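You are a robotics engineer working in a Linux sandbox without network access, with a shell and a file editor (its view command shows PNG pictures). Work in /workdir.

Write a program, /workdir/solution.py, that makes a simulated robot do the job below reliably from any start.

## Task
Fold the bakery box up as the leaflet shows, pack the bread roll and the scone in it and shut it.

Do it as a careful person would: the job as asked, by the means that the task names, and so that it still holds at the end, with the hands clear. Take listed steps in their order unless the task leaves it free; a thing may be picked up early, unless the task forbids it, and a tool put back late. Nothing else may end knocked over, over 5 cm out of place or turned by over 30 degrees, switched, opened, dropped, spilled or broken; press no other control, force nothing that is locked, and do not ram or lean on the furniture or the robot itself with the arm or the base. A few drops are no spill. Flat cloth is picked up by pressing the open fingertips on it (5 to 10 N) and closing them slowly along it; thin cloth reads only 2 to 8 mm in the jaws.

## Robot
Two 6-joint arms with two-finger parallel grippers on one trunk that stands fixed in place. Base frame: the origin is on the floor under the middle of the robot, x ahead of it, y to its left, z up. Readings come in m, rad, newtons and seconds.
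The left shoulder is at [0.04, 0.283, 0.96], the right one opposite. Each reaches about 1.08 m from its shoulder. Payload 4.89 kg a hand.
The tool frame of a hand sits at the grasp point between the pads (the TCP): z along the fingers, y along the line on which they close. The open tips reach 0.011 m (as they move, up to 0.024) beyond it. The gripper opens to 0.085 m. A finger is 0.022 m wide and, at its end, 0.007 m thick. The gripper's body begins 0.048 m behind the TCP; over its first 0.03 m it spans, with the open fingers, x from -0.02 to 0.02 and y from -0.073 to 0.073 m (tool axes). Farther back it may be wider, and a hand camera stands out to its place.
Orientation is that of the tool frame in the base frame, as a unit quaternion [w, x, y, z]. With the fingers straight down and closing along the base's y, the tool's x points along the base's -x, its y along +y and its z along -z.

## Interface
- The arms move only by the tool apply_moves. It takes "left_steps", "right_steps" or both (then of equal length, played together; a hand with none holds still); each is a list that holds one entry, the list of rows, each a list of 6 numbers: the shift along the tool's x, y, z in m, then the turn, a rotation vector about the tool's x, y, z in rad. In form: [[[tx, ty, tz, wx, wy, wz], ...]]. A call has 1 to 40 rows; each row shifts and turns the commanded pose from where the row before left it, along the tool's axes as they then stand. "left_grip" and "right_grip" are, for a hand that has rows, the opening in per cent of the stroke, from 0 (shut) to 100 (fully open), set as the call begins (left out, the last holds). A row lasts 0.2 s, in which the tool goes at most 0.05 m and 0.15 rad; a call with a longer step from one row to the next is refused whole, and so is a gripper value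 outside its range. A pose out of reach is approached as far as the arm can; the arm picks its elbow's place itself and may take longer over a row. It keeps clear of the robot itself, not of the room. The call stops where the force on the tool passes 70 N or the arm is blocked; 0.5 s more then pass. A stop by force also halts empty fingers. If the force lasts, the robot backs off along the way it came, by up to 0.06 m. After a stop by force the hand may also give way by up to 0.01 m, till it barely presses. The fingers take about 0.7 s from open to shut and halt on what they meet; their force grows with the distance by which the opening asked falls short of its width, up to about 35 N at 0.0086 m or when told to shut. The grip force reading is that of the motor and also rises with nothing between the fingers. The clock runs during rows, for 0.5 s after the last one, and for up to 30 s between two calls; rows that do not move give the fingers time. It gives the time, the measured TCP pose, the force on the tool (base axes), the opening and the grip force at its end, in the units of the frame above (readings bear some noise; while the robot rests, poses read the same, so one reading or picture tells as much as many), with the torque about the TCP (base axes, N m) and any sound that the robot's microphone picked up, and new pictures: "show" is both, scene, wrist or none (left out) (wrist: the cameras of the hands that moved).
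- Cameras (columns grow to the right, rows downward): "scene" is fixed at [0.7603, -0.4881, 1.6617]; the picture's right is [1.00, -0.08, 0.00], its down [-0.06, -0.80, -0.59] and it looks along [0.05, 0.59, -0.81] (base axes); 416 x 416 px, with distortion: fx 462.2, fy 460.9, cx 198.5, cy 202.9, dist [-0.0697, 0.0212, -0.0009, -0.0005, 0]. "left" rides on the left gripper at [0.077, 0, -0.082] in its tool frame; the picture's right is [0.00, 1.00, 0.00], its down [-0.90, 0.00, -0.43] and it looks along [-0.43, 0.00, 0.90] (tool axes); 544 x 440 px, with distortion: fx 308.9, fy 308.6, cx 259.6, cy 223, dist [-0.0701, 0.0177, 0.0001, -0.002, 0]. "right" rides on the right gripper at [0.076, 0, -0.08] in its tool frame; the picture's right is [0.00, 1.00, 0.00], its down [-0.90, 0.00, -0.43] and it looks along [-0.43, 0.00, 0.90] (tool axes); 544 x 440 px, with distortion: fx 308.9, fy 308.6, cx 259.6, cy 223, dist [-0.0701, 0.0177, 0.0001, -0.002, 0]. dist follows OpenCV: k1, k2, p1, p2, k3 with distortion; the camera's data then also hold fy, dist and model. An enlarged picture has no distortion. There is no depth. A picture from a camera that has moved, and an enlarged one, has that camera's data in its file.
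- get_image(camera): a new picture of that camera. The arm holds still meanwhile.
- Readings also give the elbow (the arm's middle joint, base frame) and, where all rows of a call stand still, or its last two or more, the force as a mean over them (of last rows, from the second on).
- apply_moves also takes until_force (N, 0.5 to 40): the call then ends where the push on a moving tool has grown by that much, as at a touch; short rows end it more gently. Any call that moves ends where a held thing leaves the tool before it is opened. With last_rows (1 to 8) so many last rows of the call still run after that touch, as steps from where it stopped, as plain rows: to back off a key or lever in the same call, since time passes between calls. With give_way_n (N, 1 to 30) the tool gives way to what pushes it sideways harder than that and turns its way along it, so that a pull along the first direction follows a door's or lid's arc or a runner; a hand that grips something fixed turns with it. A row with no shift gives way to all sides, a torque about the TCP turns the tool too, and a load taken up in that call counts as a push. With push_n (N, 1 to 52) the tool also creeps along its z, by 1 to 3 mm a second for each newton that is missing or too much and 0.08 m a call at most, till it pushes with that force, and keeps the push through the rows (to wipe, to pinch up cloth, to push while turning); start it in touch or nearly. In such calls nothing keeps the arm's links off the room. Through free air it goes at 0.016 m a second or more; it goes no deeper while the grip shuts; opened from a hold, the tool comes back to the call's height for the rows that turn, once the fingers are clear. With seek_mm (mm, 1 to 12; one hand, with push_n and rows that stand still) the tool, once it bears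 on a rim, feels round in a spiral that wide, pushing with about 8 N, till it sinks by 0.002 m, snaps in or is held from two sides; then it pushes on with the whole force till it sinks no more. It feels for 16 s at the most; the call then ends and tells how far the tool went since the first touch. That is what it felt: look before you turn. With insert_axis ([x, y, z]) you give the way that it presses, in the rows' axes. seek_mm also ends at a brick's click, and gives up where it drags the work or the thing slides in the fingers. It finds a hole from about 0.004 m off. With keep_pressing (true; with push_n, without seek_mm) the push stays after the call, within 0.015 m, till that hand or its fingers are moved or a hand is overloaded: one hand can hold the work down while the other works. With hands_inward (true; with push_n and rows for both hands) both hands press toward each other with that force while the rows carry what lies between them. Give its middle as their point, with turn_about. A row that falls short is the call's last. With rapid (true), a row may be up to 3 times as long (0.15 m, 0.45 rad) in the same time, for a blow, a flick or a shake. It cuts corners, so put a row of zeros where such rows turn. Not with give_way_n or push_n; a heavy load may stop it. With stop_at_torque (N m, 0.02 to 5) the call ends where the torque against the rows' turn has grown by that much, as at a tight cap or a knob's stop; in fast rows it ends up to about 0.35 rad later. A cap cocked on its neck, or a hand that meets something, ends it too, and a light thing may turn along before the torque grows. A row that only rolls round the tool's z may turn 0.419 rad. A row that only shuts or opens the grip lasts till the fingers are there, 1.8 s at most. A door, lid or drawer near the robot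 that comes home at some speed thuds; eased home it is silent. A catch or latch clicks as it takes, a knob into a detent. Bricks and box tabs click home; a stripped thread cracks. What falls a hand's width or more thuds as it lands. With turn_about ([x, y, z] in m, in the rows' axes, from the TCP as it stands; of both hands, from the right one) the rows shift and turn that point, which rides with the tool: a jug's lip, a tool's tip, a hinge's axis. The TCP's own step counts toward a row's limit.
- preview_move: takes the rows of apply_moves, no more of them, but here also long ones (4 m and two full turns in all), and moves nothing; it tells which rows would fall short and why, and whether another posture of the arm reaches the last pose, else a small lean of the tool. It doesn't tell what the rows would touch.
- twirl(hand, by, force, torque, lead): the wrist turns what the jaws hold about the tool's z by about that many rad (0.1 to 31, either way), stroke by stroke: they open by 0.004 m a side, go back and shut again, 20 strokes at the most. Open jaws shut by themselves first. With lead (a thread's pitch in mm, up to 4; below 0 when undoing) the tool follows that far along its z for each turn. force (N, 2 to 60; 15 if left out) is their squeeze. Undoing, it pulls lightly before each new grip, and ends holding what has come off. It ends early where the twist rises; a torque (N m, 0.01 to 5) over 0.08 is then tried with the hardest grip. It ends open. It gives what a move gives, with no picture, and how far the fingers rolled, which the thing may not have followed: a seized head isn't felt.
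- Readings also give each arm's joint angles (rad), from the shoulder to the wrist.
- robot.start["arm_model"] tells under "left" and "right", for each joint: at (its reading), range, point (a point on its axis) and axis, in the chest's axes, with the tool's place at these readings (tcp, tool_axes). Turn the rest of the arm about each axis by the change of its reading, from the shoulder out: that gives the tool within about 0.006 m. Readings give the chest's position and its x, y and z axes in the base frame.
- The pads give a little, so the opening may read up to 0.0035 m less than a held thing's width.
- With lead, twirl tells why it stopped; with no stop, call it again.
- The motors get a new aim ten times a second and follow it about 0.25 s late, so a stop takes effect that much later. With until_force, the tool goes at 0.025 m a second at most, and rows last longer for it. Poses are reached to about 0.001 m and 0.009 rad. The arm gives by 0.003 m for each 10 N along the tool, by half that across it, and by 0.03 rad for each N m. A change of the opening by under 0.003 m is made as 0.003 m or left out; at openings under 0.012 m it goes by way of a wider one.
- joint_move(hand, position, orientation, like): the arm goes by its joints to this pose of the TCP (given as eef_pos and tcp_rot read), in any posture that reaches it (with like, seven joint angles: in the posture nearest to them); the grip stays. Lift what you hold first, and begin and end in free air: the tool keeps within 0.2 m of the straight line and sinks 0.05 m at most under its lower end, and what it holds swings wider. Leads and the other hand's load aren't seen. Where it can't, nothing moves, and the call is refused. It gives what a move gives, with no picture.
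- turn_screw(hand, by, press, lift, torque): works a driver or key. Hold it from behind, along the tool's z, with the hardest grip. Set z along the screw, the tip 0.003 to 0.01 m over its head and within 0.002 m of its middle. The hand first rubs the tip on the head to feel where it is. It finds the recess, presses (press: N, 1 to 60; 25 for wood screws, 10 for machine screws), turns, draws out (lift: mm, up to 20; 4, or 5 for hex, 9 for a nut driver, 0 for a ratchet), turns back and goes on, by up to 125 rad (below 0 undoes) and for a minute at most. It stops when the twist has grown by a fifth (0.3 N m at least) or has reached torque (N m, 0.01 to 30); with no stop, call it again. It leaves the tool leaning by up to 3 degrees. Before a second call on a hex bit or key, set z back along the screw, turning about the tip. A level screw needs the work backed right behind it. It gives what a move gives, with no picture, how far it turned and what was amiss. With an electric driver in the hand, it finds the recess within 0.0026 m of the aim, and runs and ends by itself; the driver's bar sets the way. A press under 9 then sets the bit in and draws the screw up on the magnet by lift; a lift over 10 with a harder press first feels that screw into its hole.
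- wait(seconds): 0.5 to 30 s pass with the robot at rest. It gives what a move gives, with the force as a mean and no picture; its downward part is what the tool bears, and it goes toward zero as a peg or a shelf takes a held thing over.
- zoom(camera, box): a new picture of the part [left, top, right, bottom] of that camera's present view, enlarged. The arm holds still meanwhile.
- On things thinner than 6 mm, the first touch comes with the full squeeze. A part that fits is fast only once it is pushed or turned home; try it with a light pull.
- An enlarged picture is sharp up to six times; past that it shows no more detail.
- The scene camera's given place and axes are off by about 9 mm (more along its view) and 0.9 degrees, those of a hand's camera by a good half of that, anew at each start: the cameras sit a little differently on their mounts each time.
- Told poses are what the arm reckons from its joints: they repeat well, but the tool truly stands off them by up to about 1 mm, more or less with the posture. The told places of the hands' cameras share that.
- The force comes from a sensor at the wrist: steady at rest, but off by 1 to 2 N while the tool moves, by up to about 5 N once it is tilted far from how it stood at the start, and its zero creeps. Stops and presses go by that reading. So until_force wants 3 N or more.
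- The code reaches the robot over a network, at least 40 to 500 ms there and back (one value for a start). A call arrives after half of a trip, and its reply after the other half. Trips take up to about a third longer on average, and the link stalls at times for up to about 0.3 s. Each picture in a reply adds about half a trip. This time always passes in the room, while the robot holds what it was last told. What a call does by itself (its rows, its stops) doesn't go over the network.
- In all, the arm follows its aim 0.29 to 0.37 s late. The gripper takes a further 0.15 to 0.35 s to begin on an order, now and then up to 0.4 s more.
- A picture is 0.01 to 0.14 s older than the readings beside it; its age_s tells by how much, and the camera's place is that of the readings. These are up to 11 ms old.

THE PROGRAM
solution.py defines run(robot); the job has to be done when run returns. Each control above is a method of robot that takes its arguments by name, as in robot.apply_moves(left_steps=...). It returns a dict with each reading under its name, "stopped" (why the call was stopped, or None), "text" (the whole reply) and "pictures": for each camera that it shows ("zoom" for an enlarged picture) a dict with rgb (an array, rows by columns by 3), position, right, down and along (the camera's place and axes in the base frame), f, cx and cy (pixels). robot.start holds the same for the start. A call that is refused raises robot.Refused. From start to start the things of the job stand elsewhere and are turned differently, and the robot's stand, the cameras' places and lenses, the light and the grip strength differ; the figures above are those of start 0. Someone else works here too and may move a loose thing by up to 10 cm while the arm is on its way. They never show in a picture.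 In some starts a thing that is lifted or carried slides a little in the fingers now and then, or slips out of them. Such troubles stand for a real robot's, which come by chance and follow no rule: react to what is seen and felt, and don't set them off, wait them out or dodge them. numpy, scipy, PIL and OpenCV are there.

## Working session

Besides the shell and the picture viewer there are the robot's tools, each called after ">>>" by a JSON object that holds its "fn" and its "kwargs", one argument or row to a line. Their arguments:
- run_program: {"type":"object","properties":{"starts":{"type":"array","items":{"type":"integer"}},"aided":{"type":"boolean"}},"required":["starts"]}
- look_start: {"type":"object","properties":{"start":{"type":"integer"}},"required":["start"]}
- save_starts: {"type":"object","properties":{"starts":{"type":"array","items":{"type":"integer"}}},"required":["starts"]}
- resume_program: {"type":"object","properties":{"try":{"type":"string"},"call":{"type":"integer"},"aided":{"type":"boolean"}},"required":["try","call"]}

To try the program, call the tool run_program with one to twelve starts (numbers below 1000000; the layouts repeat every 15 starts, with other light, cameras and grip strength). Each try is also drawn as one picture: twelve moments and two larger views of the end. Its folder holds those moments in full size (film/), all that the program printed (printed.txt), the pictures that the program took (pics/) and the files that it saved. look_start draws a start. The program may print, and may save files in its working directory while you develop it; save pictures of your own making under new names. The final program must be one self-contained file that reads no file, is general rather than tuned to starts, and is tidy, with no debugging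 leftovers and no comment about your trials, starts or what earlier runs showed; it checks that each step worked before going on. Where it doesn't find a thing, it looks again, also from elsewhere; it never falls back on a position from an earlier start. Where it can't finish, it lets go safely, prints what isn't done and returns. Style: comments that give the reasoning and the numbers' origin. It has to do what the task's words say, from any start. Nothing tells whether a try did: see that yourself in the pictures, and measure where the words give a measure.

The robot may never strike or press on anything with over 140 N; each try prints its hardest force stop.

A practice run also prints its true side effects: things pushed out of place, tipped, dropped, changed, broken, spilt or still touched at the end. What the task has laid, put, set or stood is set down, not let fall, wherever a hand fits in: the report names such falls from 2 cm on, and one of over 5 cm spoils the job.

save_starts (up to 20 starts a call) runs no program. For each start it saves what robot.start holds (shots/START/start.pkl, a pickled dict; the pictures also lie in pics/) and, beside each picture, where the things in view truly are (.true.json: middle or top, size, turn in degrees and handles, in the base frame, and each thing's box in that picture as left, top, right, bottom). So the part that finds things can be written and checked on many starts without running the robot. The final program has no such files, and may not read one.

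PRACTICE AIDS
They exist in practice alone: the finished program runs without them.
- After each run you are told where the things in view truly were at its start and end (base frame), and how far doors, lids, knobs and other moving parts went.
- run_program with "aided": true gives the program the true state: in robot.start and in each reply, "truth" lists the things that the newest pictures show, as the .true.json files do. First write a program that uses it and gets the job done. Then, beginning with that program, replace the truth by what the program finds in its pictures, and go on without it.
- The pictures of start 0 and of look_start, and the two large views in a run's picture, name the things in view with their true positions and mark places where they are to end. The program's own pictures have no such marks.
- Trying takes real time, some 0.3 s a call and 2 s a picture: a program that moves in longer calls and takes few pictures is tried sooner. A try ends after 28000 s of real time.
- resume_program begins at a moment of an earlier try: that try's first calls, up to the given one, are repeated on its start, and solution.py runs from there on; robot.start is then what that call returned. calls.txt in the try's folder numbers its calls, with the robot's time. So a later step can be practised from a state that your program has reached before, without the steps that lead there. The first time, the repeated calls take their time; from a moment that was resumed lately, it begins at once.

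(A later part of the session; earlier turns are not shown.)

>>> {"fn": "run_program", "kwargs": {
  "starts": [121,123,126,128,130,132,133,124,125,129],
  "aided": true
}}

```text
start 121: the program ran to its end; ended at 936 s after 411 calls; force stops 0; side effects: baked scone was dropped, not set down; scone was let fall 17 cm into its place; picture: runs/050_start121/film.png
truly, at the start (base frame, m): bakery box middle [0.695, 0.02, 0.741], turned -72.0 degrees; bread roll middle [0.788, -0.329, 0.768], turned 14.0 degrees; bakery box inside top [0.698, 0.021, 0.742], turned -72.0 degrees; scone middle [0.881, -0.305, 0.768], turned 14.0 degrees; bakery box left front ear middle [0.591, 0.091, 0.741], turned to -0.0 degrees (shut 90.0, open 0.0); bakery box left inner wall middle [0.642, 0.177, 0.741], turned to -0.0 degrees (shut 90.0, open 0.0); bakery box left wall top middle [0.651, 0.15, 0.741], turned to -0.0 degrees (shut 90.0, open 0.0); bakery box left outer wall middle [0.661, 0.122, 0.741], turned to -0.0 degrees (shut 90.0, open 0.0); bakery box front wall middle [0.621, -0.005, 0.741], turned to 0.0 degrees (shut 90.0, open 0.0); bakery box left back ear middle [0.735, 0.139, 0.741], turned to 0.0 degrees (shut 90.0, open 0.0); cooling board middle [0.834, -0.317, 0.745], turned -76.0 degrees; bakery box right inner wall middle [0.747, -0.138, 0.741], turned to -0.0 degrees (shut 90.0, open 0.0); bakery box right front ear middle [0.654, -0.1, 0.741], turned to -0.0 degrees (shut 90.0, open 0.0); bakery box back wall middle [0.769, 0.044, 0.741], turned to -0.0 degrees (shut 90.0, open 0.0); bakery box right wall top middle [0.738, -0.111, 0.741], turned to -0.0 degrees (shut 90.0, open 0.0); bakery box right outer wall middle [0.729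, -0.083, 0.741], turned to -0.0 degrees (shut 90.0, open 0.0)
truly, at the end (base frame, m): bakery box middle [0.634, 0.014, 0.741], turned -87.0 degrees; bread roll middle [0.651, 0.041, 0.76], turned 19.0 degrees; bakery box inside top [0.638, 0.015, 0.742], turned -87.0 degrees; scone middle [0.996, -0.334, 0.758], turned 21.0 degrees; bakery box tuck flap middle [0.717, 0.019, 0.914], turned to -1.3 degrees (shut 90.0, open 0.0); bakery box lid middle [0.697, 0.018, 0.843], turned to -15.4 degrees (shut 90.0, open 0.0); bakery box left lid wing middle [0.693, 0.11, 0.845], turned to 1.1 degrees (shut 90.0, open 0.0); bakery box right lid wing middle [0.702, -0.075, 0.845], turned to 0.0 degrees (shut 90.0, open 0.0); bakery box right wall top middle [0.638, -0.064, 0.795], turned to 88.5 degrees (shut 90.0, open 0.0); bakery box left wall top middle [0.63, 0.093, 0.795], turned to 89.2 degrees (shut 90.0, open 0.0); bakery box back wall middle [0.685, 0.017, 0.768], turned to 90.3 degrees (shut 90.0, open 0.0); bakery box right inner wall middle [0.638, -0.061, 0.769], turned to 90.7 degrees (shut 90.0, open 0.0); bakery box left inner wall middle [0.63, 0.09, 0.769], turned to 90.0 degrees (shut 90.0, open 0.0); bakery box right outer wall middle [0.638, -0.067, 0.768], turned to 89.5 degrees (shut 90.0, open 0.0); bakery box left outer wall middle [0.63, 0.095, 0.768], turned to 89.5 degrees (shut 90.0, open 0.0); bakery box front wall middle [0.583, 0.012, 0.768], turned to 89.4 degrees (shut 90.0, open 0.0)
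truly, parts that move: bakery box left front ear turns from 90 (shut) to 0 (open) degrees: -0 at the start, -17.1 to 152.6 on the way, 89.4 at the end; bakery box left inner wall turns from 90 (shut) to 0 (open) degrees: -0 at the start, -0.1 to 97.6 on the way, 90 at the end; bakery box left wall top turns from 90 (shut) to 0 (open) degrees: -0 at the start, -0 to 97 on the way, 89.2 at the end; bakery box left outer wall turns from 90 (shut) to 0 (open) degrees: -0 at the start, -0 to 90.1 on the way, 89.5 at the end; bakery box front wall turns from 90 (shut) to 0 (open) degrees: 0 at the start, -0.6 to 145.3 on the way, 89.4 at the end; bakery box left back ear turns from 90 (shut) to 0 (open) degrees: 0 at the start, -13.8 to 150.9 on the way, 89.4 at the end; bakery box right inner wall turns from 90 (shut) to 0 (open) degrees: -0 at the start, -0 to 102.5 on the way, 90.7 at the end; bakery box right front ear turns from 90 (shut) to 0 (open) degrees: -0 at the start, -17.1 to 153.4 on the way, 89.4 at the end
again: pack the other pastry call 304 B91 F90 li95 lid-17 lt98 rbe86 ri84 rt93 | true B90 F89 lid-16
again: pack the other pastry call 313 B92 F90 li95 lid-18 lt99 rbe86 ri83 | true B90 F89 lid-15
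Trouble at "pack the other pastry": the two pastries are not to be seen
look: pack the other pastry call 334 B92 F90 li95 lid-18 lt99 rbe86 ri83 | true B90 F89 lid-15
again: pack the other pastry call 337 B93 F89 lbe85 lfe87 li94 lid-18 lt109 ri82 rt97 | true B90 F89 lid-15
Trouble at "pack the other pastry": the two pastries are not to be seen
look: pack the other pastry call 358 B93 F89 lbe85 lfe87 li94 lid-18 lt109 ri82 rt97 | true B90 F89 lid-15
again: pack the other pastry call 361 B92 F89 lbe85 lfe87 li93 lid-18 lt109 ri80 rt96 | true B90 F89 lid-15
Trouble at "pack the other pastry": the two pastries are not to be seen
look: pack the other pastry call 382 B92 F89 lbe85 lfe87 li93 lid-18 lt109 ri80 rt96 | true B90 F89 lid-15
again: pack the other pastry call 385 B92 F90 lbe85 lfe85 li93 lid-18 lt110 ri79 rt97 | true B90 F89 lid-15
Trouble at "pack the other pastry": the two pastries are not to be seen
look: pack the other pastry call 406 B92 F90 lbe85 lfe85 li93 lid-18 lt110 ri79 rt97 | true B90 F89 lid-15
LEFT pack the other pastry t=936 B90 F89 lid-15

start 123: the program ran to its end; ended at 1127 s after 433 calls; force stops 0; side effects: none; picture: runs/050_start123/film.png
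truly, at the start (base frame, m): bakery box middle [0.724, -0.034, 0.741], turned -98.0 degrees; bread roll middle [0.803, -0.273, 0.768], turned -51.0 degrees; bakery box inside top [0.728, -0.035, 0.742], turned -98.0 degrees; scone middle [0.863, -0.347, 0.768], turned -51.0 degrees; bakery box left front ear middle [0.662, 0.076, 0.741], turned to -0.0 degrees (shut 90.0, open 0.0); bakery box left inner wall middle [0.747, 0.13, 0.741], turned to -0.0 degrees (shut 90.0, open 0.0); bakery box left wall top middle [0.743, 0.102, 0.741], turned to -0.0 degrees (shut 90.0, open 0.0); bakery box front wall middle [0.647, -0.023, 0.741], turned to 0.0 degrees (shut 90.0, open 0.0); bakery box left outer wall middle [0.739, 0.073, 0.741], turned to -0.0 degrees (shut 90.0, open 0.0); bakery box right inner wall middle [0.702, -0.198, 0.741], turned to -0.0 degrees (shut 90.0, open 0.0); bakery box right front ear middle [0.635, -0.123, 0.741], turned to -0.0 degrees (shut 90.0, open 0.0); bakery box right wall top middle [0.705, -0.17, 0.741], turned to -0.0 degrees (shut 90.0, open 0.0); bakery box right outer wall middle [0.709, -0.141, 0.741], turned to -0.0 degrees (shut 90.0, open 0.0); bakery box left back ear middle [0.814, 0.055, 0.741], turned to 0.0 degrees (shut 90.0, open 0.0); cooling board middle [0.833, -0.31, 0.745], turned -141.0 degrees; bakery box right back ear middle [0.786, -0.144, 0.741], turned to 0.0 degrees (shut 90.0, open 0.0)
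truly, at the end (base frame, m): bakery box middle [0.618, 0.022, 0.741], turned -92.0 degrees; bread roll middle [0.64, 0.054, 0.76], turned -55.0 degrees; bakery box inside top [0.622, 0.022, 0.742], turned -92.0 degrees; scone middle [0.634, -0.001, 0.76], turned -41.0 degrees; bakery box right wall top middle [0.615, -0.057, 0.795], turned to 90.2 degrees (shut 90.0, open 0.0); bakery box left wall top middle [0.62, 0.101, 0.795], turned to 89.7 degrees (shut 90.0, open 0.0); bakery box right front ear middle [0.586, -0.056, 0.767], turned to 89.4 degrees (shut 90.0, open 0.0); bakery box left front ear middle [0.591, 0.101, 0.767], turned to 89.4 degrees (shut 90.0, open 0.0); bakery box right outer wall middle [0.615, -0.059, 0.768], turned to 89.5 degrees (shut 90.0, open 0.0); bakery box left outer wall middle [0.62, 0.103, 0.768], turned to 89.5 degrees (shut 90.0, open 0.0); bakery box right inner wall middle [0.616, -0.054, 0.769], turned to 89.0 degrees (shut 90.0, open 0.0); bakery box right lid wing middle [0.615, -0.049, 0.773], turned to 94.2 degrees (shut 90.0, open 0.0); bakery box left inner wall middle [0.62, 0.098, 0.769], turned to 89.5 degrees (shut 90.0, open 0.0); bakery box left lid wing middle [0.619, 0.094, 0.773], turned to 91.8 degrees (shut 90.0, open 0.0); cooling board middle [0.833, -0.31, 0.745], turned -141.0 degrees; bakery box lid middle [0.618, 0.022, 0.793], turned to 91.0 degrees (shut 90.0, open 0.0)
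truly, parts that move: bakery box left front ear turns from 90 (shut) to 0 (open) degrees: -0 at the start, -14.1 to 156.5 on the way, 89.4 at the end; bakery box left inner wall turns from 90 (shut) to 0 (open) degrees: -0 at the start, -0 to 92.2 on the way, 89.5 at the end; bakery box left wall top turns from 90 (shut) to 0 (open) degrees: -0 at the start, -0 to 100.3 on the way, 89.7 at the end; bakery box front wall turns from 90 (shut) to 0 (open) degrees: 0 at the start, 0 to 144.7 on the way, 89.1 at the end; bakery box left outer wall turns from 90 (shut) to 0 (open) degrees: -0 at the start, -0 to 90.4 on the way, 89.5 at the end; bakery box right inner wall turns from 90 (shut) to 0 (open) degrees: -0 at the start, -0 to 90.7 on the way, 89 at the end; bakery box right front ear turns from 90 (shut) to 0 (open) degrees: -0 at the start, -14.1 to 154.9 on the way, 89.4 at the end; bakery box right wall top turns from 90 (shut) to 0 (open) degrees: -0 at the start, -0 to 103.8 on the way, 90.2 at the end
again: shut the lid call 389 B90 F89 flap45 lbe84 lfe93 li81 lid56 lw94 rbe86 ri85 rw98 | true B91 F91 flap46 lid55 lw92 rw94
ALL DONE t=1127 B91 F89 flap88 lid91 lw92 rw94

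start 126: the program ran to its end; ended at 1055 s after 427 calls; force stops 0; side effects: baked scone was dropped, not set down; scone was let fall 19 cm into its place; picture: runs/050_start126/film.png
truly, at the start (base frame, m): bakery box middle [0.688, -0.063, 0.741], turned -89.0 degrees; bread roll middle [0.7, -0.312, 0.769], turned -24.0 degrees; bakery box inside top [0.692, -0.063, 0.742], turned -89.0 degrees; scone middle [0.788, -0.351, 0.769], turned -24.0 degrees; bakery box left front ear middle [0.609, 0.035, 0.741], turned to -0.0 degrees (shut 90.0, open 0.0); bakery box front wall middle [0.611, -0.065, 0.741], turned to 0.0 degrees (shut 90.0, open 0.0); bakery box left outer wall middle [0.686, 0.045, 0.741], turned to -0.0 degrees (shut 90.0, open 0.0); bakery box left wall top middle [0.685, 0.074, 0.741], turned to 0.0 degrees (shut 90.0, open 0.0); cooling board middle [0.744, -0.331, 0.746], turned -114.0 degrees; bakery box left inner wall middle [0.684, 0.102, 0.741], turned to 0.0 degrees (shut 90.0, open 0.0); bakery box right inner wall middle [0.692, -0.229, 0.741], turned to -0.1 degrees (shut 90.0, open 0.0); bakery box right wall top middle [0.692, -0.201, 0.741], turned to -0.1 degrees (shut 90.0, open 0.0); bakery box left back ear middle [0.762, 0.039, 0.741], turned to 0.0 degrees (shut 90.0, open 0.0); bakery box right front ear middle [0.614, -0.166, 0.741], turned to -0.0 degrees (shut 90.0, open 0.0); bakery box right outer wall middle [0.691, -0.171, 0.741], turned to 0.1 degrees (shut 90.0, open 0.0); bakery box back wall middle [0.766, -0.061, 0.741], turned to -0.0 degrees (shut 90.0, open 0.0)
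truly, at the end (base frame, m): bakery box middle [0.623, 0.009, 0.741], turned -99.0 degrees; bread roll middle [0.647, 0.038, 0.76], turned -55.0 degrees; bakery box inside top [0.627, 0.009, 0.742], turned -99.0 degrees; scone middle [0.599, 0.018, 0.767], turned 60.0 degrees; bakery box tuck flap middle [0.708, -0.004, 0.913], turned to -0.0 degrees (shut 90.0, open 0.0); bakery box lid middle [0.687, -0.001, 0.843], turned to -16.2 degrees (shut 90.0, open 0.0); bakery box right lid wing middle [0.674, -0.092, 0.844], turned to 0.0 degrees (shut 90.0, open 0.0); bakery box left lid wing middle [0.701, 0.091, 0.844], turned to 1.2 degrees (shut 90.0, open 0.0); bakery box right wall top middle [0.611, -0.069, 0.795], turned to 91.4 degrees (shut 90.0, open 0.0); bakery box left wall top middle [0.635, 0.087, 0.795], turned to 91.1 degrees (shut 90.0, open 0.0); bakery box back wall middle [0.673, 0.001, 0.768], turned to 89.7 degrees (shut 90.0, open 0.0); bakery box right inner wall middle [0.611, -0.066, 0.769], turned to 87.8 degrees (shut 90.0, open 0.0); bakery box left inner wall middle [0.634, 0.084, 0.769], turned to 88.1 degrees (shut 90.0, open 0.0); bakery box right outer wall middle [0.611, -0.071, 0.768], turned to 89.5 degrees (shut 90.0, open 0.0); bakery box left outer wall middle [0.635, 0.089, 0.768], turned to 89.5 degrees (shut 90.0, open 0.0); bakery box front wall middle [0.572, 0.017, 0.768], turned to 89.4 degrees (shut 90.0, open 0.0)
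truly, parts that move: bakery box left front ear turns from 90 (shut) to 0 (open) degrees: -0 at the start, -17.3 to 154.1 on the way, 89.4 at the end; bakery box front wall turns from 90 (shut) to 0 (open) degrees: 0 at the start, 0 to 145.1 on the way, 89.4 at the end; bakery box left outer wall turns from 90 (shut) to 0 (open) degrees: -0 at the start, -0 to 90.4 on the way, 89.5 at the end; bakery box left wall top turns from 90 (shut) to 0 (open) degrees: 0 at the start, 0 to 101 on the way, 91.1 at the end; bakery box left inner wall turns from 90 (shut) to 0 (open) degrees: 0 at the start, 0 to 98.8 on the way, 88.1 at the end; bakery box right inner wall turns from 90 (shut) to 0 (open) degrees: -0.1 at the start, -0.1 to 89.7 on the way, 87.8 at the end; bakery box right wall top turns from 90 (shut) to 0 (open) degrees: -0.1 at the start, -0.1 to 103.9 on the way, 91.4 at the end; bakery box left back ear turns from 90 (shut) to 0 (open) degrees: 0 at the start, -18.1 to 149.4 on the way, 89.4 at the end
again: pack the other pastry call 321 B91 F89 li86 lid-18 ri81 rt86 | true B90 F89 lid-16
again: pack the other pastry call 329 B92 F89 li85 lid-18 ri79 rt84 | true B90 F89 lid-16
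Trouble at "pack the other pastry": the two pastries are not to be seen
look: pack the other pastry call 350 B92 F89 li85 lid-18 ri79 rt84 | true B90 F89 lid-16
again: pack the other pastry call 353 B91 F89 lbe87 lfe102 li85 lid-17 rbe77 rfe4 ri77 rt106 | true B90 F89 lid-16
Trouble at "pack the other pastry": the two pastries are not to be seen
look: pack the other pastry call 374 B91 F89 lbe87 lfe102 li85 lid-17 rbe77 rfe4 ri77 rt106 | true B90 F89 lid-16
again: pack the other pastry call 377 B91 F89 lfe111 li85 lid-17 lt100 rbe77 rfe4 ri76 rt109 | true B90 F89 lid-16
Trouble at "pack the other pastry": the two pastries are not to be seen
look: pack the other pastry call 398 B91 F89 lfe111 li85 lid-17 lt100 rbe77 rfe4 ri76 rt109 | true B90 F89 lid-16
again: pack the other pastry call 401 B92 F89 lbe85 lfe111 li86 lid-18 lt100 rbe77 rfe4 ri74 rt111 | true B90 F89 lid-16
Trouble at "pack the other pastry": the two pastries are not to be seen
look: pack the other pastry call 422 B92 F89 lbe85 lfe111 li86 lid-18 lt100 rbe77 rfe4 ri74 rt111 | true B90 F89 lid-16
LEFT pack the other pastry t=1055 B90 F89 lid-16

start 128: the program ran to its end; ended at 979 s after 393 calls; force stops 0; side effects: none; picture: runs/050_start128/film.png
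truly, at the start (base frame, m): bakery box middle [0.736, -0.023, 0.741], turned -139.0 degrees; bread roll middle [0.893, -0.325, 0.768], turned -109.0 degrees; bakery box inside top [0.739, -0.026, 0.742], turned -139.0 degrees; scone middle [0.861, -0.415, 0.768], turned -109.0 degrees; bakery box right front ear middle [0.61, -0.032, 0.741], turned to -0.0 degrees (shut 90.0, open 0.0); bakery box front wall middle [0.684, 0.035, 0.741], turned to 0.0 degrees (shut 90.0, open 0.0); bakery box left front ear middle [0.761, 0.101, 0.741], turned to -0.0 degrees (shut 90.0, open 0.0); bakery box right outer wall middle [0.655, -0.094, 0.741], turned to -0.0 degrees (shut 90.0, open 0.0); bakery box right wall top middle [0.633, -0.114, 0.741], turned to -0.0 degrees (shut 90.0, open 0.0); bakery box right inner wall middle [0.612, -0.133, 0.741], turned to -0.0 degrees (shut 90.0, open 0.0); bakery box left outer wall middle [0.817, 0.049, 0.741], turned to -0.0 degrees (shut 90.0, open 0.0); cooling board middle [0.877, -0.37, 0.745], turned 161.0 degrees; bakery box right lid wing middle [0.77, -0.201, 0.741], turned to 0.0 degrees (shut 90.0, open 0.0); bakery box right back ear middle [0.711, -0.146, 0.741], turned to 0.0 degrees (shut 90.0, open 0.0); bakery box left wall top middle [0.839, 0.068, 0.741], turned to -0.0 degrees (shut 90.0, open 0.0); bakery box back wall middle [0.788, -0.081, 0.741], turned to -0.0 degrees (shut 90.0, open 0.0)
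truly, at the end (base frame, m): bakery box middle [0.673, -0.035, 0.741], turned -91.0 degrees; bread roll middle [0.694, -0.009, 0.76], turned -107.0 degrees; bakery box inside top [0.677, -0.035, 0.742], turned -91.0 degrees; scone middle [0.677, -0.06, 0.761], turned -95.0 degrees; bakery box right wall top middle [0.672, -0.114, 0.795], turned to 91.3 degrees (shut 90.0, open 0.0); bakery box left wall top middle [0.674, 0.044, 0.795], turned to 89.7 degrees (shut 90.0, open 0.0); bakery box right front ear middle [0.642, -0.113, 0.767], turned to 89.4 degrees (shut 90.0, open 0.0); bakery box left front ear middle [0.645, 0.044, 0.767], turned to 89.4 degrees (shut 90.0, open 0.0); bakery box right outer wall middle [0.672, -0.116, 0.768], turned to 89.5 degrees (shut 90.0, open 0.0); bakery box right inner wall middle [0.672, -0.111, 0.769], turned to 88.0 degrees (shut 90.0, open 0.0); bakery box right lid wing middle [0.671, -0.106, 0.774], turned to 94.7 degrees (shut 90.0, open 0.0); bakery box left outer wall middle [0.674, 0.046, 0.768], turned to 89.5 degrees (shut 90.0, open 0.0); bakery box left lid wing middle [0.673, 0.037, 0.774], turned to 91.6 degrees (shut 90.0, open 0.0); bakery box left inner wall middle [0.674, 0.041, 0.769], turned to 89.5 degrees (shut 90.0, open 0.0); bakery box lid middle [0.673, -0.035, 0.794], turned to 90.2 degrees (shut 90.0, open 0.0); bakery box tuck flap middle [0.623, -0.034, 0.769], turned to 89.4 degrees (shut 90.0, open 0.0)
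truly, parts that move: bakery box right front ear turns from 90 (shut) to 0 (open) degrees: -0 at the start, -14.6 to 156.5 on the way, 89.4 at the end; bakery box front wall turns from 90 (shut) to 0 (open) degrees: 0 at the start, 0 to 145 on the way, 89.2 at the end; bakery box left front ear turns from 90 (shut) to 0 (open) degrees: -0 at the start, -14.6 to 151 on the way, 89.4 at the end; bakery box right outer wall turns from 90 (shut) to 0 (open) degrees: -0 at the start, -0 to 90.5 on the way, 89.5 at the end; bakery box right wall top turns from 90 (shut) to 0 (open) degrees: -0 at the start, -0 to 103.8 on the way, 91.3 at the end; bakery box right inner wall turns from 90 (shut) to 0 (open) degrees: -0 at the start, -0.1 to 92.2 on the way, 88 at the end; bakery box left outer wall turns from 90 (shut) to 0 (open) degrees: -0 at the start, -0 to 90.4 on the way, 89.5 at the end; bakery box right lid wing turns from 90 (shut) to 0 (open) degrees: 0 at the start, 0 to 160.8 on the way, 94.7 at the end
ALL DONE t=979 B91 F89 flap89 lid90 lw92 rw95

start 130: the program ran to its end; ended at 1281 s after 577 calls; force stops 0; side effects: none; picture: runs/050_start130/film.png
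truly, at the start (base frame, m): bakery box middle [0.539, 0.015, 0.741], turned -83.0 degrees; bread roll middle [0.648, -0.312, 0.768], turned 1.0 degrees; bakery box inside top [0.543, 0.016, 0.742], turned -83.0 degrees; scone middle [0.744, -0.31, 0.768], turned 1.0 degrees; bakery box left wall top middle [0.524, 0.152, 0.741], turned to -0.0 degrees (shut 90.0, open 0.0); bakery box left outer wall middle [0.527, 0.123, 0.741], turned to -0.0 degrees (shut 90.0, open 0.0); bakery box left inner wall middle [0.52, 0.18, 0.741], turned to -0.0 degrees (shut 90.0, open 0.0); bakery box left back ear middle [0.604, 0.124, 0.741], turned to 0.0 degrees (shut 90.0, open 0.0); bakery box left front ear middle [0.452, 0.107, 0.741], turned to -0.0 degrees (shut 90.0, open 0.0); bakery box back wall middle [0.617, 0.024, 0.741], turned to -0.0 degrees (shut 90.0, open 0.0); bakery box left lid wing middle [0.684, 0.125, 0.741], turned to 0.0 degrees (shut 90.0, open 0.0); bakery box right inner wall middle [0.558, -0.149, 0.741], turned to -0.0 degrees (shut 90.0, open 0.0); bakery box front wall middle [0.462, 0.007, 0.741], turned to 0.0 degrees (shut 90.0, open 0.0); cooling board middle [0.696, -0.311, 0.745], turned -89.0 degrees; bakery box lid middle [0.693, 0.033, 0.741], turned to -0.0 degrees (shut 90.0, open 0.0); bakery box right wall top middle [0.555, -0.121, 0.741], turned to -0.0 degrees (shut 90.0, open 0.0)
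truly, at the end (base frame, m): bakery box middle [0.428, 0.003, 0.741], turned -90.0 degrees; bread roll middle [0.648, -0.312, 0.768], turned 1.0 degrees; bakery box inside top [0.432, 0.003, 0.742], turned -90.0 degrees; scone middle [0.744, -0.31, 0.768], turned 1.0 degrees; bakery box tuck flap middle [0.516, 0.003, 0.913], turned to -0.0 degrees (shut 90.0, open 0.0); bakery box lid middle [0.494, 0.003, 0.843], turned to -16.6 degrees (shut 90.0, open 0.0); bakery box right lid wing middle [0.495, -0.09, 0.844], turned to 0.0 degrees (shut 90.0, open 0.0); bakery box left lid wing middle [0.494, 0.095, 0.844], turned to 1.1 degrees (shut 90.0, open 0.0); bakery box left wall top middle [0.428, 0.082, 0.795], turned to 89.4 degrees (shut 90.0, open 0.0); bakery box back wall middle [0.48, 0.003, 0.768], turned to 89.7 degrees (shut 90.0, open 0.0); bakery box right back ear middle [0.457, -0.077, 0.766], turned to 86.9 degrees (shut 90.0, open 0.0); bakery box left inner wall middle [0.428, 0.079, 0.769], turned to 89.8 degrees (shut 90.0, open 0.0); bakery box front wall middle [0.377, 0.003, 0.768], turned to 89.2 degrees (shut 90.0, open 0.0); bakery box left outer wall middle [0.428, 0.084, 0.768], turned to 89.5 degrees (shut 90.0, open 0.0); bakery box right front ear middle [0.399, -0.076, 0.767], turned to 89.9 degrees (shut 90.0, open 0.0); bakery box left front ear middle [0.399, 0.081, 0.767], turned to 89.4 degrees (shut 90.0, open 0.0)
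truly, parts that move: bakery box left wall top turns from 90 (shut) to 0 (open) degrees: -0 at the start, -0.1 to 100.6 on the way, 89.4 at the end; bakery box left outer wall turns from 90 (shut) to 0 (open) degrees: -0 at the start, -0 to 90.4 on the way, 89.5 at the end; bakery box left inner wall turns from 90 (shut) to 0 (open) degrees: -0 at the start, -0.3 to 92.1 on the way, 89.8 at the end; bakery box left back ear turns from 90 (shut) to 0 (open) degrees: 0 at the start, -18.9 to 148 on the way, 89.4 at the end; bakery box left front ear turns from 90 (shut) to 0 (open) degrees: -0 at the start, -18.2 to 157 on the way, 89.4 at the end; bakery box back wall turns from 90 (shut) to 0 (open) degrees: -0 at the start, -0.5 to 145.9 on the way, 89.7 at the end; bakery box left lid wing turns from 90 (shut) to 0 (open) degrees: 0 at the start, 0 to 1.7 on the way, 1.1 at the end; bakery box right inner wall turns from 90 (shut) to 0 (open) degrees: -0 at the start, -14.8 to 95.8 on the way, 51.8 at the end
again: draw the blank to the table's edge call 272 B86 F102 lbe83 lid-13 lt94 rbe82 ro-8 rt-2 | true B90 F90 lid-17 rbe76 rfe76 ro10 rt75
again: lock the right side wall call 283 B87 F101 lbe81 lid-14 lt96 rbe76 rfe86 ro-8 rt-3 | true B90 F90 lid-17 rbe76 rfe76 ro10 rt75
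again: lock the right side wall call 341 B92 F91 lbe81 lid-19 lt97 rbe80 rfe87 ro19 rt10 | true B90 F91 lid-17 rbe87 ri17 ro11 rt81
again: lock the right side wall call 399 B86 F103 lbe82 lid-13 lt99 rbe80 ro84 | true B90 F90 lid-17 rbe87 ri52 ro11 rt84
again: lock the right side wall call 458 B92 F90 lbe80 lid-18 lt99 rbe85 ri51 ro15 rt82 | true B90 F90 lid-17 rbe87 ri52 ro11 rt84
again: lock the right side wall call 516 B86 F103 lbe81 li94 lid-13 lt101 ri35 ro29 rt81 | true B90 F90 lid-17 rbe87 ri52 ro11 rt84
LEFT lock the right side wall t=1280 B90 F89 lid-17 rbe87 ri52 ro11 rt84

start 132: the program ran to its end; ended at 951 s after 390 calls; force stops 0; side effects: none; picture: runs/050_start132/film.png
truly, at the start (base frame, m): bakery box middle [0.569, -0.028, 0.741], turned -72.0 degrees; bread roll middle [0.693, -0.409, 0.768], turned 99.0 degrees; bakery box inside top [0.573, -0.027, 0.742], turned -72.0 degrees; scone middle [0.679, -0.315, 0.768], turned 99.0 degrees; bakery box left outer wall middle [0.535, 0.074, 0.741], turned to -0.0 degrees (shut 90.0, open 0.0); bakery box left wall top middle [0.526, 0.102, 0.741], turned to -0.0 degrees (shut 90.0, open 0.0); bakery box left back ear middle [0.61, 0.091, 0.741], turned to 0.0 degrees (shut 90.0, open 0.0); bakery box back wall middle [0.643, -0.004, 0.741], turned to -0.0 degrees (shut 90.0, open 0.0); bakery box left front ear middle [0.465, 0.043, 0.741], turned to -0.0 degrees (shut 90.0, open 0.0); bakery box left inner wall middle [0.517, 0.129, 0.741], turned to -0.0 degrees (shut 90.0, open 0.0); bakery box front wall middle [0.495, -0.053, 0.741], turned to 0.0 degrees (shut 90.0, open 0.0); bakery box left lid wing middle [0.688, 0.109, 0.741], turned to 0.0 degrees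 (shut 90.0, open 0.0); bakery box lid middle [0.716, 0.02, 0.741], turned to -0.0 degrees (shut 90.0, open 0.0); cooling board middle [0.686, -0.362, 0.745], turned 9.0 degrees; bakery box right outer wall middle [0.603, -0.131, 0.741], turned to -0.0 degrees (shut 90.0, open 0.0); bakery box right back ear middle [0.673, -0.1, 0.741], turned to 0.0 degrees (shut 90.0, open 0.0)
truly, at the end (base frame, m): bakery box middle [0.485, 0.002, 0.741], turned -89.0 degrees; bread roll middle [0.478, -0.027, 0.76], turned 179.0 degrees; bakery box inside top [0.489, 0.002, 0.742], turned -89.0 degrees; scone middle [0.5, 0.032, 0.76], turned 112.0 degrees; bakery box left wall top middle [0.484, 0.081, 0.795], turned to 88.9 degrees (shut 90.0, open 0.0); bakery box right wall top middle [0.486, -0.076, 0.795], turned to 91.1 degrees (shut 90.0, open 0.0); bakery box left outer wall middle [0.484, 0.083, 0.768], turned to 89.5 degrees (shut 90.0, open 0.0); bakery box right front ear middle [0.457, -0.077, 0.767], turned to 89.4 degrees (shut 90.0, open 0.0); bakery box right outer wall middle [0.486, -0.079, 0.768], turned to 89.5 degrees (shut 90.0, open 0.0); bakery box left front ear middle [0.455, 0.081, 0.767], turned to 89.4 degrees (shut 90.0, open 0.0); bakery box left inner wall middle [0.484, 0.078, 0.769], turned to 90.3 degrees (shut 90.0, open 0.0); bakery box right inner wall middle [0.486, -0.074, 0.769], turned to 88.1 degrees (shut 90.0, open 0.0); bakery box left lid wing middle [0.483, 0.073, 0.773], turned to 95.0 degrees (shut 90.0, open 0.0); bakery box right lid wing middle [0.485, -0.069, 0.773], turned to 93.6 degrees (shut 90.0, open 0.0); cooling board middle [0.686, -0.362, 0.745], turned 9.0 degrees; bakery box lid middle [0.485, 0.002, 0.793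], turned to 90.9 degrees (shut 90.0, open 0.0)
truly, parts that move: bakery box left outer wall turns from 90 (shut) to 0 (open) degrees: -0 at the start, -0 to 90.4 on the way, 89.5 at the end; bakery box left wall top turns from 90 (shut) to 0 (open) degrees: -0 at the start, -0 to 102.2 on the way, 88.9 at the end; bakery box left back ear turns from 90 (shut) to 0 (open) degrees: 0 at the start, -21.6 to 150.2 on the way, 89.5 at the end; bakery box back wall turns from 90 (shut) to 0 (open) degrees: -0 at the start, -0.5 to 146.8 on the way, 91.3 at the end; bakery box left front ear turns from 90 (shut) to 0 (open) degrees: -0 at the start, -21.7 to 154 on the way, 89.4 at the end; bakery box left inner wall turns from 90 (shut) to 0 (open) degrees: -0 at the start, -0 to 94.1 on the way, 90.3 at the end; bakery box front wall turns from 90 (shut) to 0 (open) degrees: 0 at the start, -0.7 to 146.8 on the way, 89.1 at the end; bakery box left lid wing turns from 90 (shut) to 0 (open) degrees: 0 at the start, 0 to 161.5 on the way, 95 at the end
ALL DONE t=950 B91 F89 flap89 lid91 lw95 rw94

start 133: the program ran to its end; ended at 1003 s after 391 calls; force stops 0; side effects: none; picture: runs/050_start133/film.png
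truly, at the start (base frame, m): bakery box middle [0.684, -0.024, 0.741], turned -93.0 degrees; bread roll middle [0.73, -0.375, 0.768], turned 70.0 degrees; bakery box inside top [0.688, -0.024, 0.742], turned -93.0 degrees; scone middle [0.762, -0.284, 0.768], turned 70.0 degrees; bakery box left inner wall middle [0.693, 0.142, 0.741], turned to -0.0 degrees (shut 90.0, open 0.0); bakery box left wall top middle [0.692, 0.113, 0.741], turned to -0.0 degrees (shut 90.0, open 0.0); bakery box left front ear middle [0.613, 0.081, 0.741], turned to -0.0 degrees (shut 90.0, open 0.0); bakery box left outer wall middle [0.69, 0.084, 0.741], turned to -0.0 degrees (shut 90.0, open 0.0); bakery box right inner wall middle [0.674, -0.189, 0.741], turned to -0.0 degrees (shut 90.0, open 0.0); bakery box left back ear middle [0.766, 0.072, 0.741], turned to 0.0 degrees (shut 90.0, open 0.0); bakery box right front ear middle [0.602, -0.119, 0.741], turned to -0.0 degrees (shut 90.0, open 0.0); bakery box right wall top middle [0.676, -0.161, 0.741], turned to -0.0 degrees (shut 90.0, open 0.0); cooling board middle [0.746, -0.33, 0.745], turned -20.0 degrees; bakery box front wall middle [0.606, -0.019, 0.741], turned to 0.0 degrees (shut 90.0, open 0.0); bakery box right outer wall middle [0.677, -0.131, 0.741], turned to -0.0 degrees (shut 90.0, open 0.0); bakery box left lid wing middle [0.845, 0.06, 0.741], turned to 0.0 degrees (shut 90.0, open 0.0)
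truly, at the end (base frame, m): bakery box middle [0.581, 0.009, 0.741], turned -90.0 degrees; bread roll middle [0.58, -0.021, 0.76], turned 82.0 degrees; bakery box inside top [0.585, 0.009, 0.742], turned -90.0 degrees; scone middle [0.6, 0.035, 0.76], turned 52.0 degrees; bakery box right wall top middle [0.581, -0.07, 0.795], turned to 89.1 degrees (shut 90.0, open 0.0); bakery box left wall top middle [0.582, 0.088, 0.795], turned to 89.8 degrees (shut 90.0, open 0.0); cooling board middle [0.746, -0.33, 0.745], turned -20.0 degrees; bakery box left front ear middle [0.553, 0.088, 0.767], turned to 89.4 degrees (shut 90.0, open 0.0); bakery box right front ear middle [0.552, -0.069, 0.767], turned to 89.4 degrees (shut 90.0, open 0.0); bakery box right outer wall middle [0.581, -0.072, 0.768], turned to 89.5 degrees (shut 90.0, open 0.0); bakery box left outer wall middle [0.582, 0.09, 0.768], turned to 89.5 degrees (shut 90.0, open 0.0); bakery box right inner wall middle [0.581, -0.067, 0.769], turned to 90.1 degrees (shut 90.0, open 0.0); bakery box left inner wall middle [0.582, 0.085, 0.769], turned to 89.4 degrees (shut 90.0, open 0.0); bakery box left lid wing middle [0.581, 0.081, 0.773], turned to 92.2 degrees (shut 90.0, open 0.0); bakery box right lid wing middle [0.58, -0.061, 0.773], turned to 96.9 degrees (shut 90.0, open 0.0); bakery box lid middle [0.581, 0.009, 0.793], turned to 90.6 degrees (shut 90.0, open 0.0)
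truly, parts that move: bakery box left inner wall turns from 90 (shut) to 0 (open) degrees: -0 at the start, -0.2 to 93.8 on the way, 89.4 at the end; bakery box left wall top turns from 90 (shut) to 0 (open) degrees: -0 at the start, -0 to 102.5 on the way, 89.8 at the end; bakery box left front ear turns from 90 (shut) to 0 (open) degrees: -0 at the start, -17.7 to 153.2 on the way, 89.4 at the end; bakery box left outer wall turns from 90 (shut) to 0 (open) degrees: -0 at the start, -0 to 90.4 on the way, 89.5 at the end; bakery box right inner wall turns from 90 (shut) to 0 (open) degrees: -0 at the start, -0 to 91.5 on the way, 90.1 at the end; bakery box left back ear turns from 90 (shut) to 0 (open) degrees: 0 at the start, -20.6 to 149.2 on the way, 89.5 at the end; bakery box right front ear turns from 90 (shut) to 0 (open) degrees: -0 at the start, -17.7 to 150.4 on the way, 89.4 at the end; bakery box right wall top turns from 90 (shut) to 0 (open) degrees: -0 at the start, -0 to 103.9 on the way, 89.1 at the end
ALL DONE t=1003 B91 F89 flap89 lid91 lw92 rw97

start 124: the program ran to its end; ended at 1029 s after 441 calls; force stops 0; side effects: none; picture: runs/050_start124/film.png
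truly, at the start (base frame, m): bakery box middle [0.765, 0.135, 0.741], turned -48.0 degrees; bread roll middle [1.013, -0.089, 0.768], turned 114.0 degrees; bakery box inside top [0.768, 0.137, 0.742], turned -48.0 degrees; scone middle [0.974, -0.001, 0.77], turned 114.0 degrees; bakery box left inner wall middle [0.653, 0.257, 0.741], turned to 0.0 degrees (shut 90.0, open 0.0); bakery box left wall top middle [0.672, 0.236, 0.741], turned to 0.0 degrees (shut 90.0, open 0.0); bakery box left outer wall middle [0.692, 0.215, 0.741], turned to -0.0 degrees (shut 90.0, open 0.0); bakery box left front ear middle [0.641, 0.158, 0.741], turned to -0.0 degrees (shut 90.0, open 0.0); bakery box left back ear middle [0.754, 0.26, 0.741], turned to 0.0 degrees (shut 90.0, open 0.0); bakery box left lid wing middle [0.818, 0.308, 0.741], turned to -0.0 degrees (shut 90.0, open 0.0); bakery box front wall middle [0.707, 0.082, 0.741], turned to -0.0 degrees (shut 90.0, open 0.0); bakery box back wall middle [0.822, 0.187, 0.741], turned to 0.1 degrees (shut 90.0, open 0.0); bakery box right front ear middle [0.776, 0.009, 0.741], turned to -0.0 degrees (shut 90.0, open 0.0); bakery box lid middle [0.879, 0.239, 0.741], turned to 0.0 degrees (shut 90.0, open 0.0); bakery box right outer wall middle [0.837, 0.055, 0.741], turned to 0.0 degrees (shut 90.0, open 0.0); bakery box right wall top middle [0.857, 0.033, 0.741], turned to -0.1 degrees (shut 90.0, open 0.0)
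truly, at the end (base frame, m): bakery box left wall top middle [0.577, 0.311, 0.795], turned to 92.2 degrees (shut 90.0, open 0.0); bakery box right wall top middle [0.64, 0.166, 0.795], turned to 91.6 degrees (shut 90.0, open 0.0); bakery box right front ear middle [0.613, 0.155, 0.767], turned to 89.4 degrees (shut 90.0, open 0.0); bakery box left outer wall middle [0.576, 0.313, 0.768], turned to 89.5 degrees (shut 90.0, open 0.0); bakery box left inner wall middle [0.578, 0.308, 0.769], turned to 87.0 degrees (shut 90.0, open 0.0); bakery box left lid wing middle [0.579, 0.303, 0.773], turned to 94.7 degrees (shut 90.0, open 0.0); bakery box right outer wall middle [0.641, 0.164, 0.768], turned to 89.5 degrees (shut 90.0, open 0.0); bakery box right lid wing middle [0.636, 0.172, 0.773], turned to 92.5 degrees (shut 90.0, open 0.0); bakery box right inner wall middle [0.639, 0.169, 0.769], turned to 87.6 degrees (shut 90.0, open 0.0); bakery box front wall middle [0.561, 0.218, 0.768], turned to 89.1 degrees (shut 90.0, open 0.0); bakery box tuck flap middle [0.563, 0.219, 0.767], turned to 88.6 degrees (shut 90.0, open 0.0); bakery box lid middle [0.608, 0.238, 0.793], turned to 91.0 degrees (shut 90.0, open 0.0); bakery box back wall middle [0.654, 0.259, 0.768], turned to 91.3 degrees (shut 90.0, open 0.0)
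truly, parts that move: bakery box left inner wall turns from 90 (shut) to 0 (open) degrees: 0 at the start, -0.1 to 94 on the way, 87 at the end; bakery box left wall top turns from 90 (shut) to 0 (open) degrees: 0 at the start, -0.1 to 100.9 on the way, 92.2 at the end; bakery box left outer wall turns from 90 (shut) to 0 (open) degrees: -0 at the start, -0 to 90.3 on the way, 89.5 at the end; bakery box left front ear turns from 90 (shut) to 0 (open) degrees: -0 at the start, -17.1 to 151.6 on the way, 89.4 at the end; bakery box left back ear turns from 90 (shut) to 0 (open) degrees: 0 at the start, -20.1 to 149 on the way, 89.5 at the end; bakery box left lid wing turns from 90 (shut) to 0 (open) degrees: -0 at the start, -0 to 161.2 on the way, 94.7 at the end; bakery box front wall turns from 90 (shut) to 0 (open) degrees: -0 at the start, -0.6 to 145.3 on the way, 89.1 at the end; bakery box back wall turns from 90 (shut) to 0 (open) degrees: 0.1 at the start, -0.5 to 146.3 on the way, 91.3 at the end
again: pack the other pastry call 328 B96 F106 lid-24 lt96 | true B90 F89 li87 lid-18
ALL DONE t=1029 B91 F89 flap89 li87 lid91 lw95 rw92

start 125: the program ran to its end; ended at 973 s after 406 calls; force stops 0; side effects: none; picture: runs/050_start125/film.png
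truly, at the start (base frame, m): bakery box middle [0.674, -0.026, 0.741], turned -5.0 degrees; bread roll middle [0.802, -0.372, 0.768], turned 139.0 degrees; bakery box inside top [0.674, -0.022, 0.742], turned -5.0 degrees; scone middle [0.73, -0.309, 0.768], turned 139.0 degrees; bakery box left back ear middle [0.581, 0.059, 0.741], turned to 0.0 degrees (shut 90.0, open 0.0); bakery box left lid wing middle [0.596, 0.138, 0.741], turned to 0.0 degrees (shut 90.0, open 0.0); bakery box left wall top middle [0.537, -0.014, 0.741], turned to -0.0 degrees (shut 90.0, open 0.0); bakery box left outer wall middle [0.566, -0.016, 0.741], turned to -0.0 degrees (shut 90.0, open 0.0); bakery box left inner wall middle [0.509, -0.011, 0.741], turned to -0.0 degrees (shut 90.0, open 0.0); bakery box back wall middle [0.681, 0.052, 0.741], turned to -0.0 degrees (shut 90.0, open 0.0); bakery box lid middle [0.687, 0.129, 0.741], turned to -0.0 degrees (shut 90.0, open 0.0); bakery box left front ear middle [0.567, -0.093, 0.741], turned to -0.0 degrees (shut 90.0, open 0.0); bakery box tuck flap middle [0.694, 0.202, 0.741], turned to -0.0 degrees (shut 90.0, open 0.0); bakery box front wall middle [0.667, -0.103, 0.741], turned to 0.0 degrees (shut 90.0, open 0.0); bakery box right back ear middle [0.781, 0.042, 0.741], turned to 0.0 degrees (shut 90.0, open 0.0); bakery box right lid wing middle [0.78, 0.122, 0.741], turned to 0.0 degrees (shut 90.0, open 0.0)
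truly, at the end (base frame, m): bakery box middle [0.572, 0.023, 0.741], turned -92.0 degrees; bread roll middle [0.557, -0.004, 0.76], turned 158.0 degrees; bakery box inside top [0.576, 0.023, 0.742], turned -92.0 degrees; scone middle [0.591, 0.054, 0.76], turned 131.0 degrees; bakery box right wall top middle [0.569, -0.055, 0.795], turned to 90.2 degrees (shut 90.0, open 0.0); bakery box left wall top middle [0.574, 0.102, 0.795], turned to 89.8 degrees (shut 90.0, open 0.0); bakery box left front ear middle [0.545, 0.103, 0.767], turned to 89.4 degrees (shut 90.0, open 0.0); bakery box right front ear middle [0.54, -0.054, 0.767], turned to 89.4 degrees (shut 90.0, open 0.0); bakery box right outer wall middle [0.569, -0.058, 0.768], turned to 89.5 degrees (shut 90.0, open 0.0); bakery box left outer wall middle [0.574, 0.104, 0.768], turned to 89.5 degrees (shut 90.0, open 0.0); bakery box right inner wall middle [0.569, -0.052, 0.769], turned to 89.0 degrees (shut 90.0, open 0.0); bakery box left inner wall middle [0.574, 0.099, 0.769], turned to 89.4 degrees (shut 90.0, open 0.0); bakery box right lid wing middle [0.569, -0.048, 0.773], turned to 92.6 degrees (shut 90.0, open 0.0); bakery box left lid wing middle [0.573, 0.095, 0.773], turned to 93.3 degrees (shut 90.0, open 0.0); cooling board middle [0.766, -0.34, 0.745], turned 49.0 degrees; bakery box lid middle [0.571, 0.023, 0.793], turned to 90.8 degrees (shut 90.0, open 0.0)
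truly, parts that move: bakery box left back ear turns from 90 (shut) to 0 (open) degrees: 0 at the start, -17.4 to 150.8 on the way, 89.5 at the end; bakery box left lid wing turns from 90 (shut) to 0 (open) degrees: 0 at the start, 0 to 158.5 on the way, 93.3 at the end; bakery box left wall top turns from 90 (shut) to 0 (open) degrees: -0 at the start, -0 to 100.8 on the way, 89.8 at the end; bakery box left outer wall turns from 90 (shut) to 0 (open) degrees: -0 at the start, -0 to 90.4 on the way, 89.5 at the end; bakery box left inner wall turns from 90 (shut) to 0 (open) degrees: -0 at the start, -0.1 to 92.3 on the way, 89.4 at the end; bakery box back wall turns from 90 (shut) to 0 (open) degrees: -0 at the start, -0.4 to 145.4 on the way, 91.3 at the end; bakery box lid turns from 90 (shut) to 0 (open) degrees: -0 at the start, -34.4 to 90.8 on the way, 90.8 at the end; bakery box left front ear turns from 90 (shut) to 0 (open) degrees: -0 at the start, -15 to 152.7 on the way, 89.4 at the end
ALL DONE t=972 B91 F89 flap89 lid91 lw93 rw93

start 129: the program ran to its end; ended at 1060 s after 406 calls; force stops 0; side effects: none; picture: runs/050_start129/film.png
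truly, at the start (base frame, m): bakery box middle [0.795, -0.09, 0.741], turned -74.0 degrees; bread roll middle [0.902, -0.337, 0.768], turned -68.0 degrees; bakery box inside top [0.799, -0.089, 0.742], turned -74.0 degrees; scone middle [0.937, -0.426, 0.768], turned -68.0 degrees; bakery box left front ear middle [0.694, -0.015, 0.741], turned to -0.0 degrees (shut 90.0, open 0.0); bakery box left inner wall middle [0.749, 0.069, 0.741], turned to -0.0 degrees (shut 90.0, open 0.0); bakery box left wall top middle [0.757, 0.042, 0.741], turned to -0.0 degrees (shut 90.0, open 0.0); bakery box left outer wall middle [0.765, 0.014, 0.741], turned to -0.0 degrees (shut 90.0, open 0.0); bakery box front wall middle [0.721, -0.112, 0.741], turned to 0.0 degrees (shut 90.0, open 0.0); bakery box right front ear middle [0.75, -0.208, 0.741], turned to -0.0 degrees (shut 90.0, open 0.0); bakery box left back ear middle [0.84, 0.028, 0.741], turned to 0.0 degrees (shut 90.0, open 0.0); bakery box right inner wall middle [0.842, -0.249, 0.741], turned to -0.0 degrees (shut 90.0, open 0.0)
truly, at the end (base frame, m): bakery box middle [0.722, -0.073, 0.741], turned -93.0 degrees; bread roll middle [0.739, -0.043, 0.76], turned -80.0 degrees; bakery box inside top [0.726, -0.073, 0.742], turned -93.0 degrees; scone middle [0.734, -0.103, 0.76], turned -41.0 degrees; bakery box right wall top middle [0.718, -0.152, 0.795], turned to 92.2 degrees (shut 90.0, open 0.0); bakery box right front ear middle [0.689, -0.15, 0.767], turned to 89.4 degrees (shut 90.0, open 0.0); bakery box left wall top middle [0.726, 0.006, 0.795], turned to 89.2 degrees (shut 90.0, open 0.0); bakery box right outer wall middle [0.718, -0.154, 0.768], turned to 89.5 degrees (shut 90.0, open 0.0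); bakery box right inner wall middle [0.719, -0.149, 0.769], turned to 87.0 degrees (shut 90.0, open 0.0); bakery box right lid wing middle [0.718, -0.144, 0.773], turned to 92.6 degrees (shut 90.0, open 0.0); bakery box left outer wall middle [0.726, 0.008, 0.768], turned to 89.5 degrees (shut 90.0, open 0.0); bakery box left inner wall middle [0.725, 0.003, 0.769], turned to 90.0 degrees (shut 90.0, open 0.0); bakery box left lid wing middle [0.725, -0.001, 0.773], turned to 92.9 degrees (shut 90.0, open 0.0); bakery box front wall middle [0.671, -0.071, 0.768], turned to 89.3 degrees (shut 90.0, open 0.0); bakery box tuck flap middle [0.673, -0.071, 0.767], turned to 88.4 degrees (shut 90.0, open 0.0); bakery box lid middle [0.722, -0.073, 0.793], turned to 91.1 degrees (shut 90.0, open 0.0)
truly, parts that move: bakery box left front ear turns from 90 (shut) to 0 (open) degrees: -0 at the start, -16.7 to 154.6 on the way, 89.4 at the end; bakery box left inner wall turns from 90 (shut) to 0 (open) degrees: -0 at the start, -0 to 100.2 on the way, 90 at the end; bakery box left wall top turns from 90 (shut) to 0 (open) degrees: -0 at the start, -0 to 100.5 on the way, 89.2 at the end; bakery box left outer wall turns from 90 (shut) to 0 (open) degrees: -0 at the start, -0 to 90.4 on the way, 89.5 at the end; bakery box front wall turns from 90 (shut) to 0 (open) degrees: 0 at the start, -0.1 to 145.2 on the way, 89.3 at the end; bakery box right front ear turns from 90 (shut) to 0 (open) degrees: -0 at the start, -16.7 to 155.6 on the way, 89.4 at the end; bakery box left back ear turns from 90 (shut) to 0 (open) degrees: 0 at the start, -17.2 to 148.3 on the way, 89.5 at the end; bakery box right inner wall turns from 90 (shut) to 0 (open) degrees: -0 at the start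, -0 to 88.4 on the way, 87 at the end
again: fold the front wall up call 105 B84 F47 lbe-5 lfe-8 lid-18 rbe-6 rfe-7 | true B82 F86 lbe-6 lid-16 rbe-6
ALL DONE t=1059 B91 F89 flap88 lid91 lw93 ri87 rw93
```

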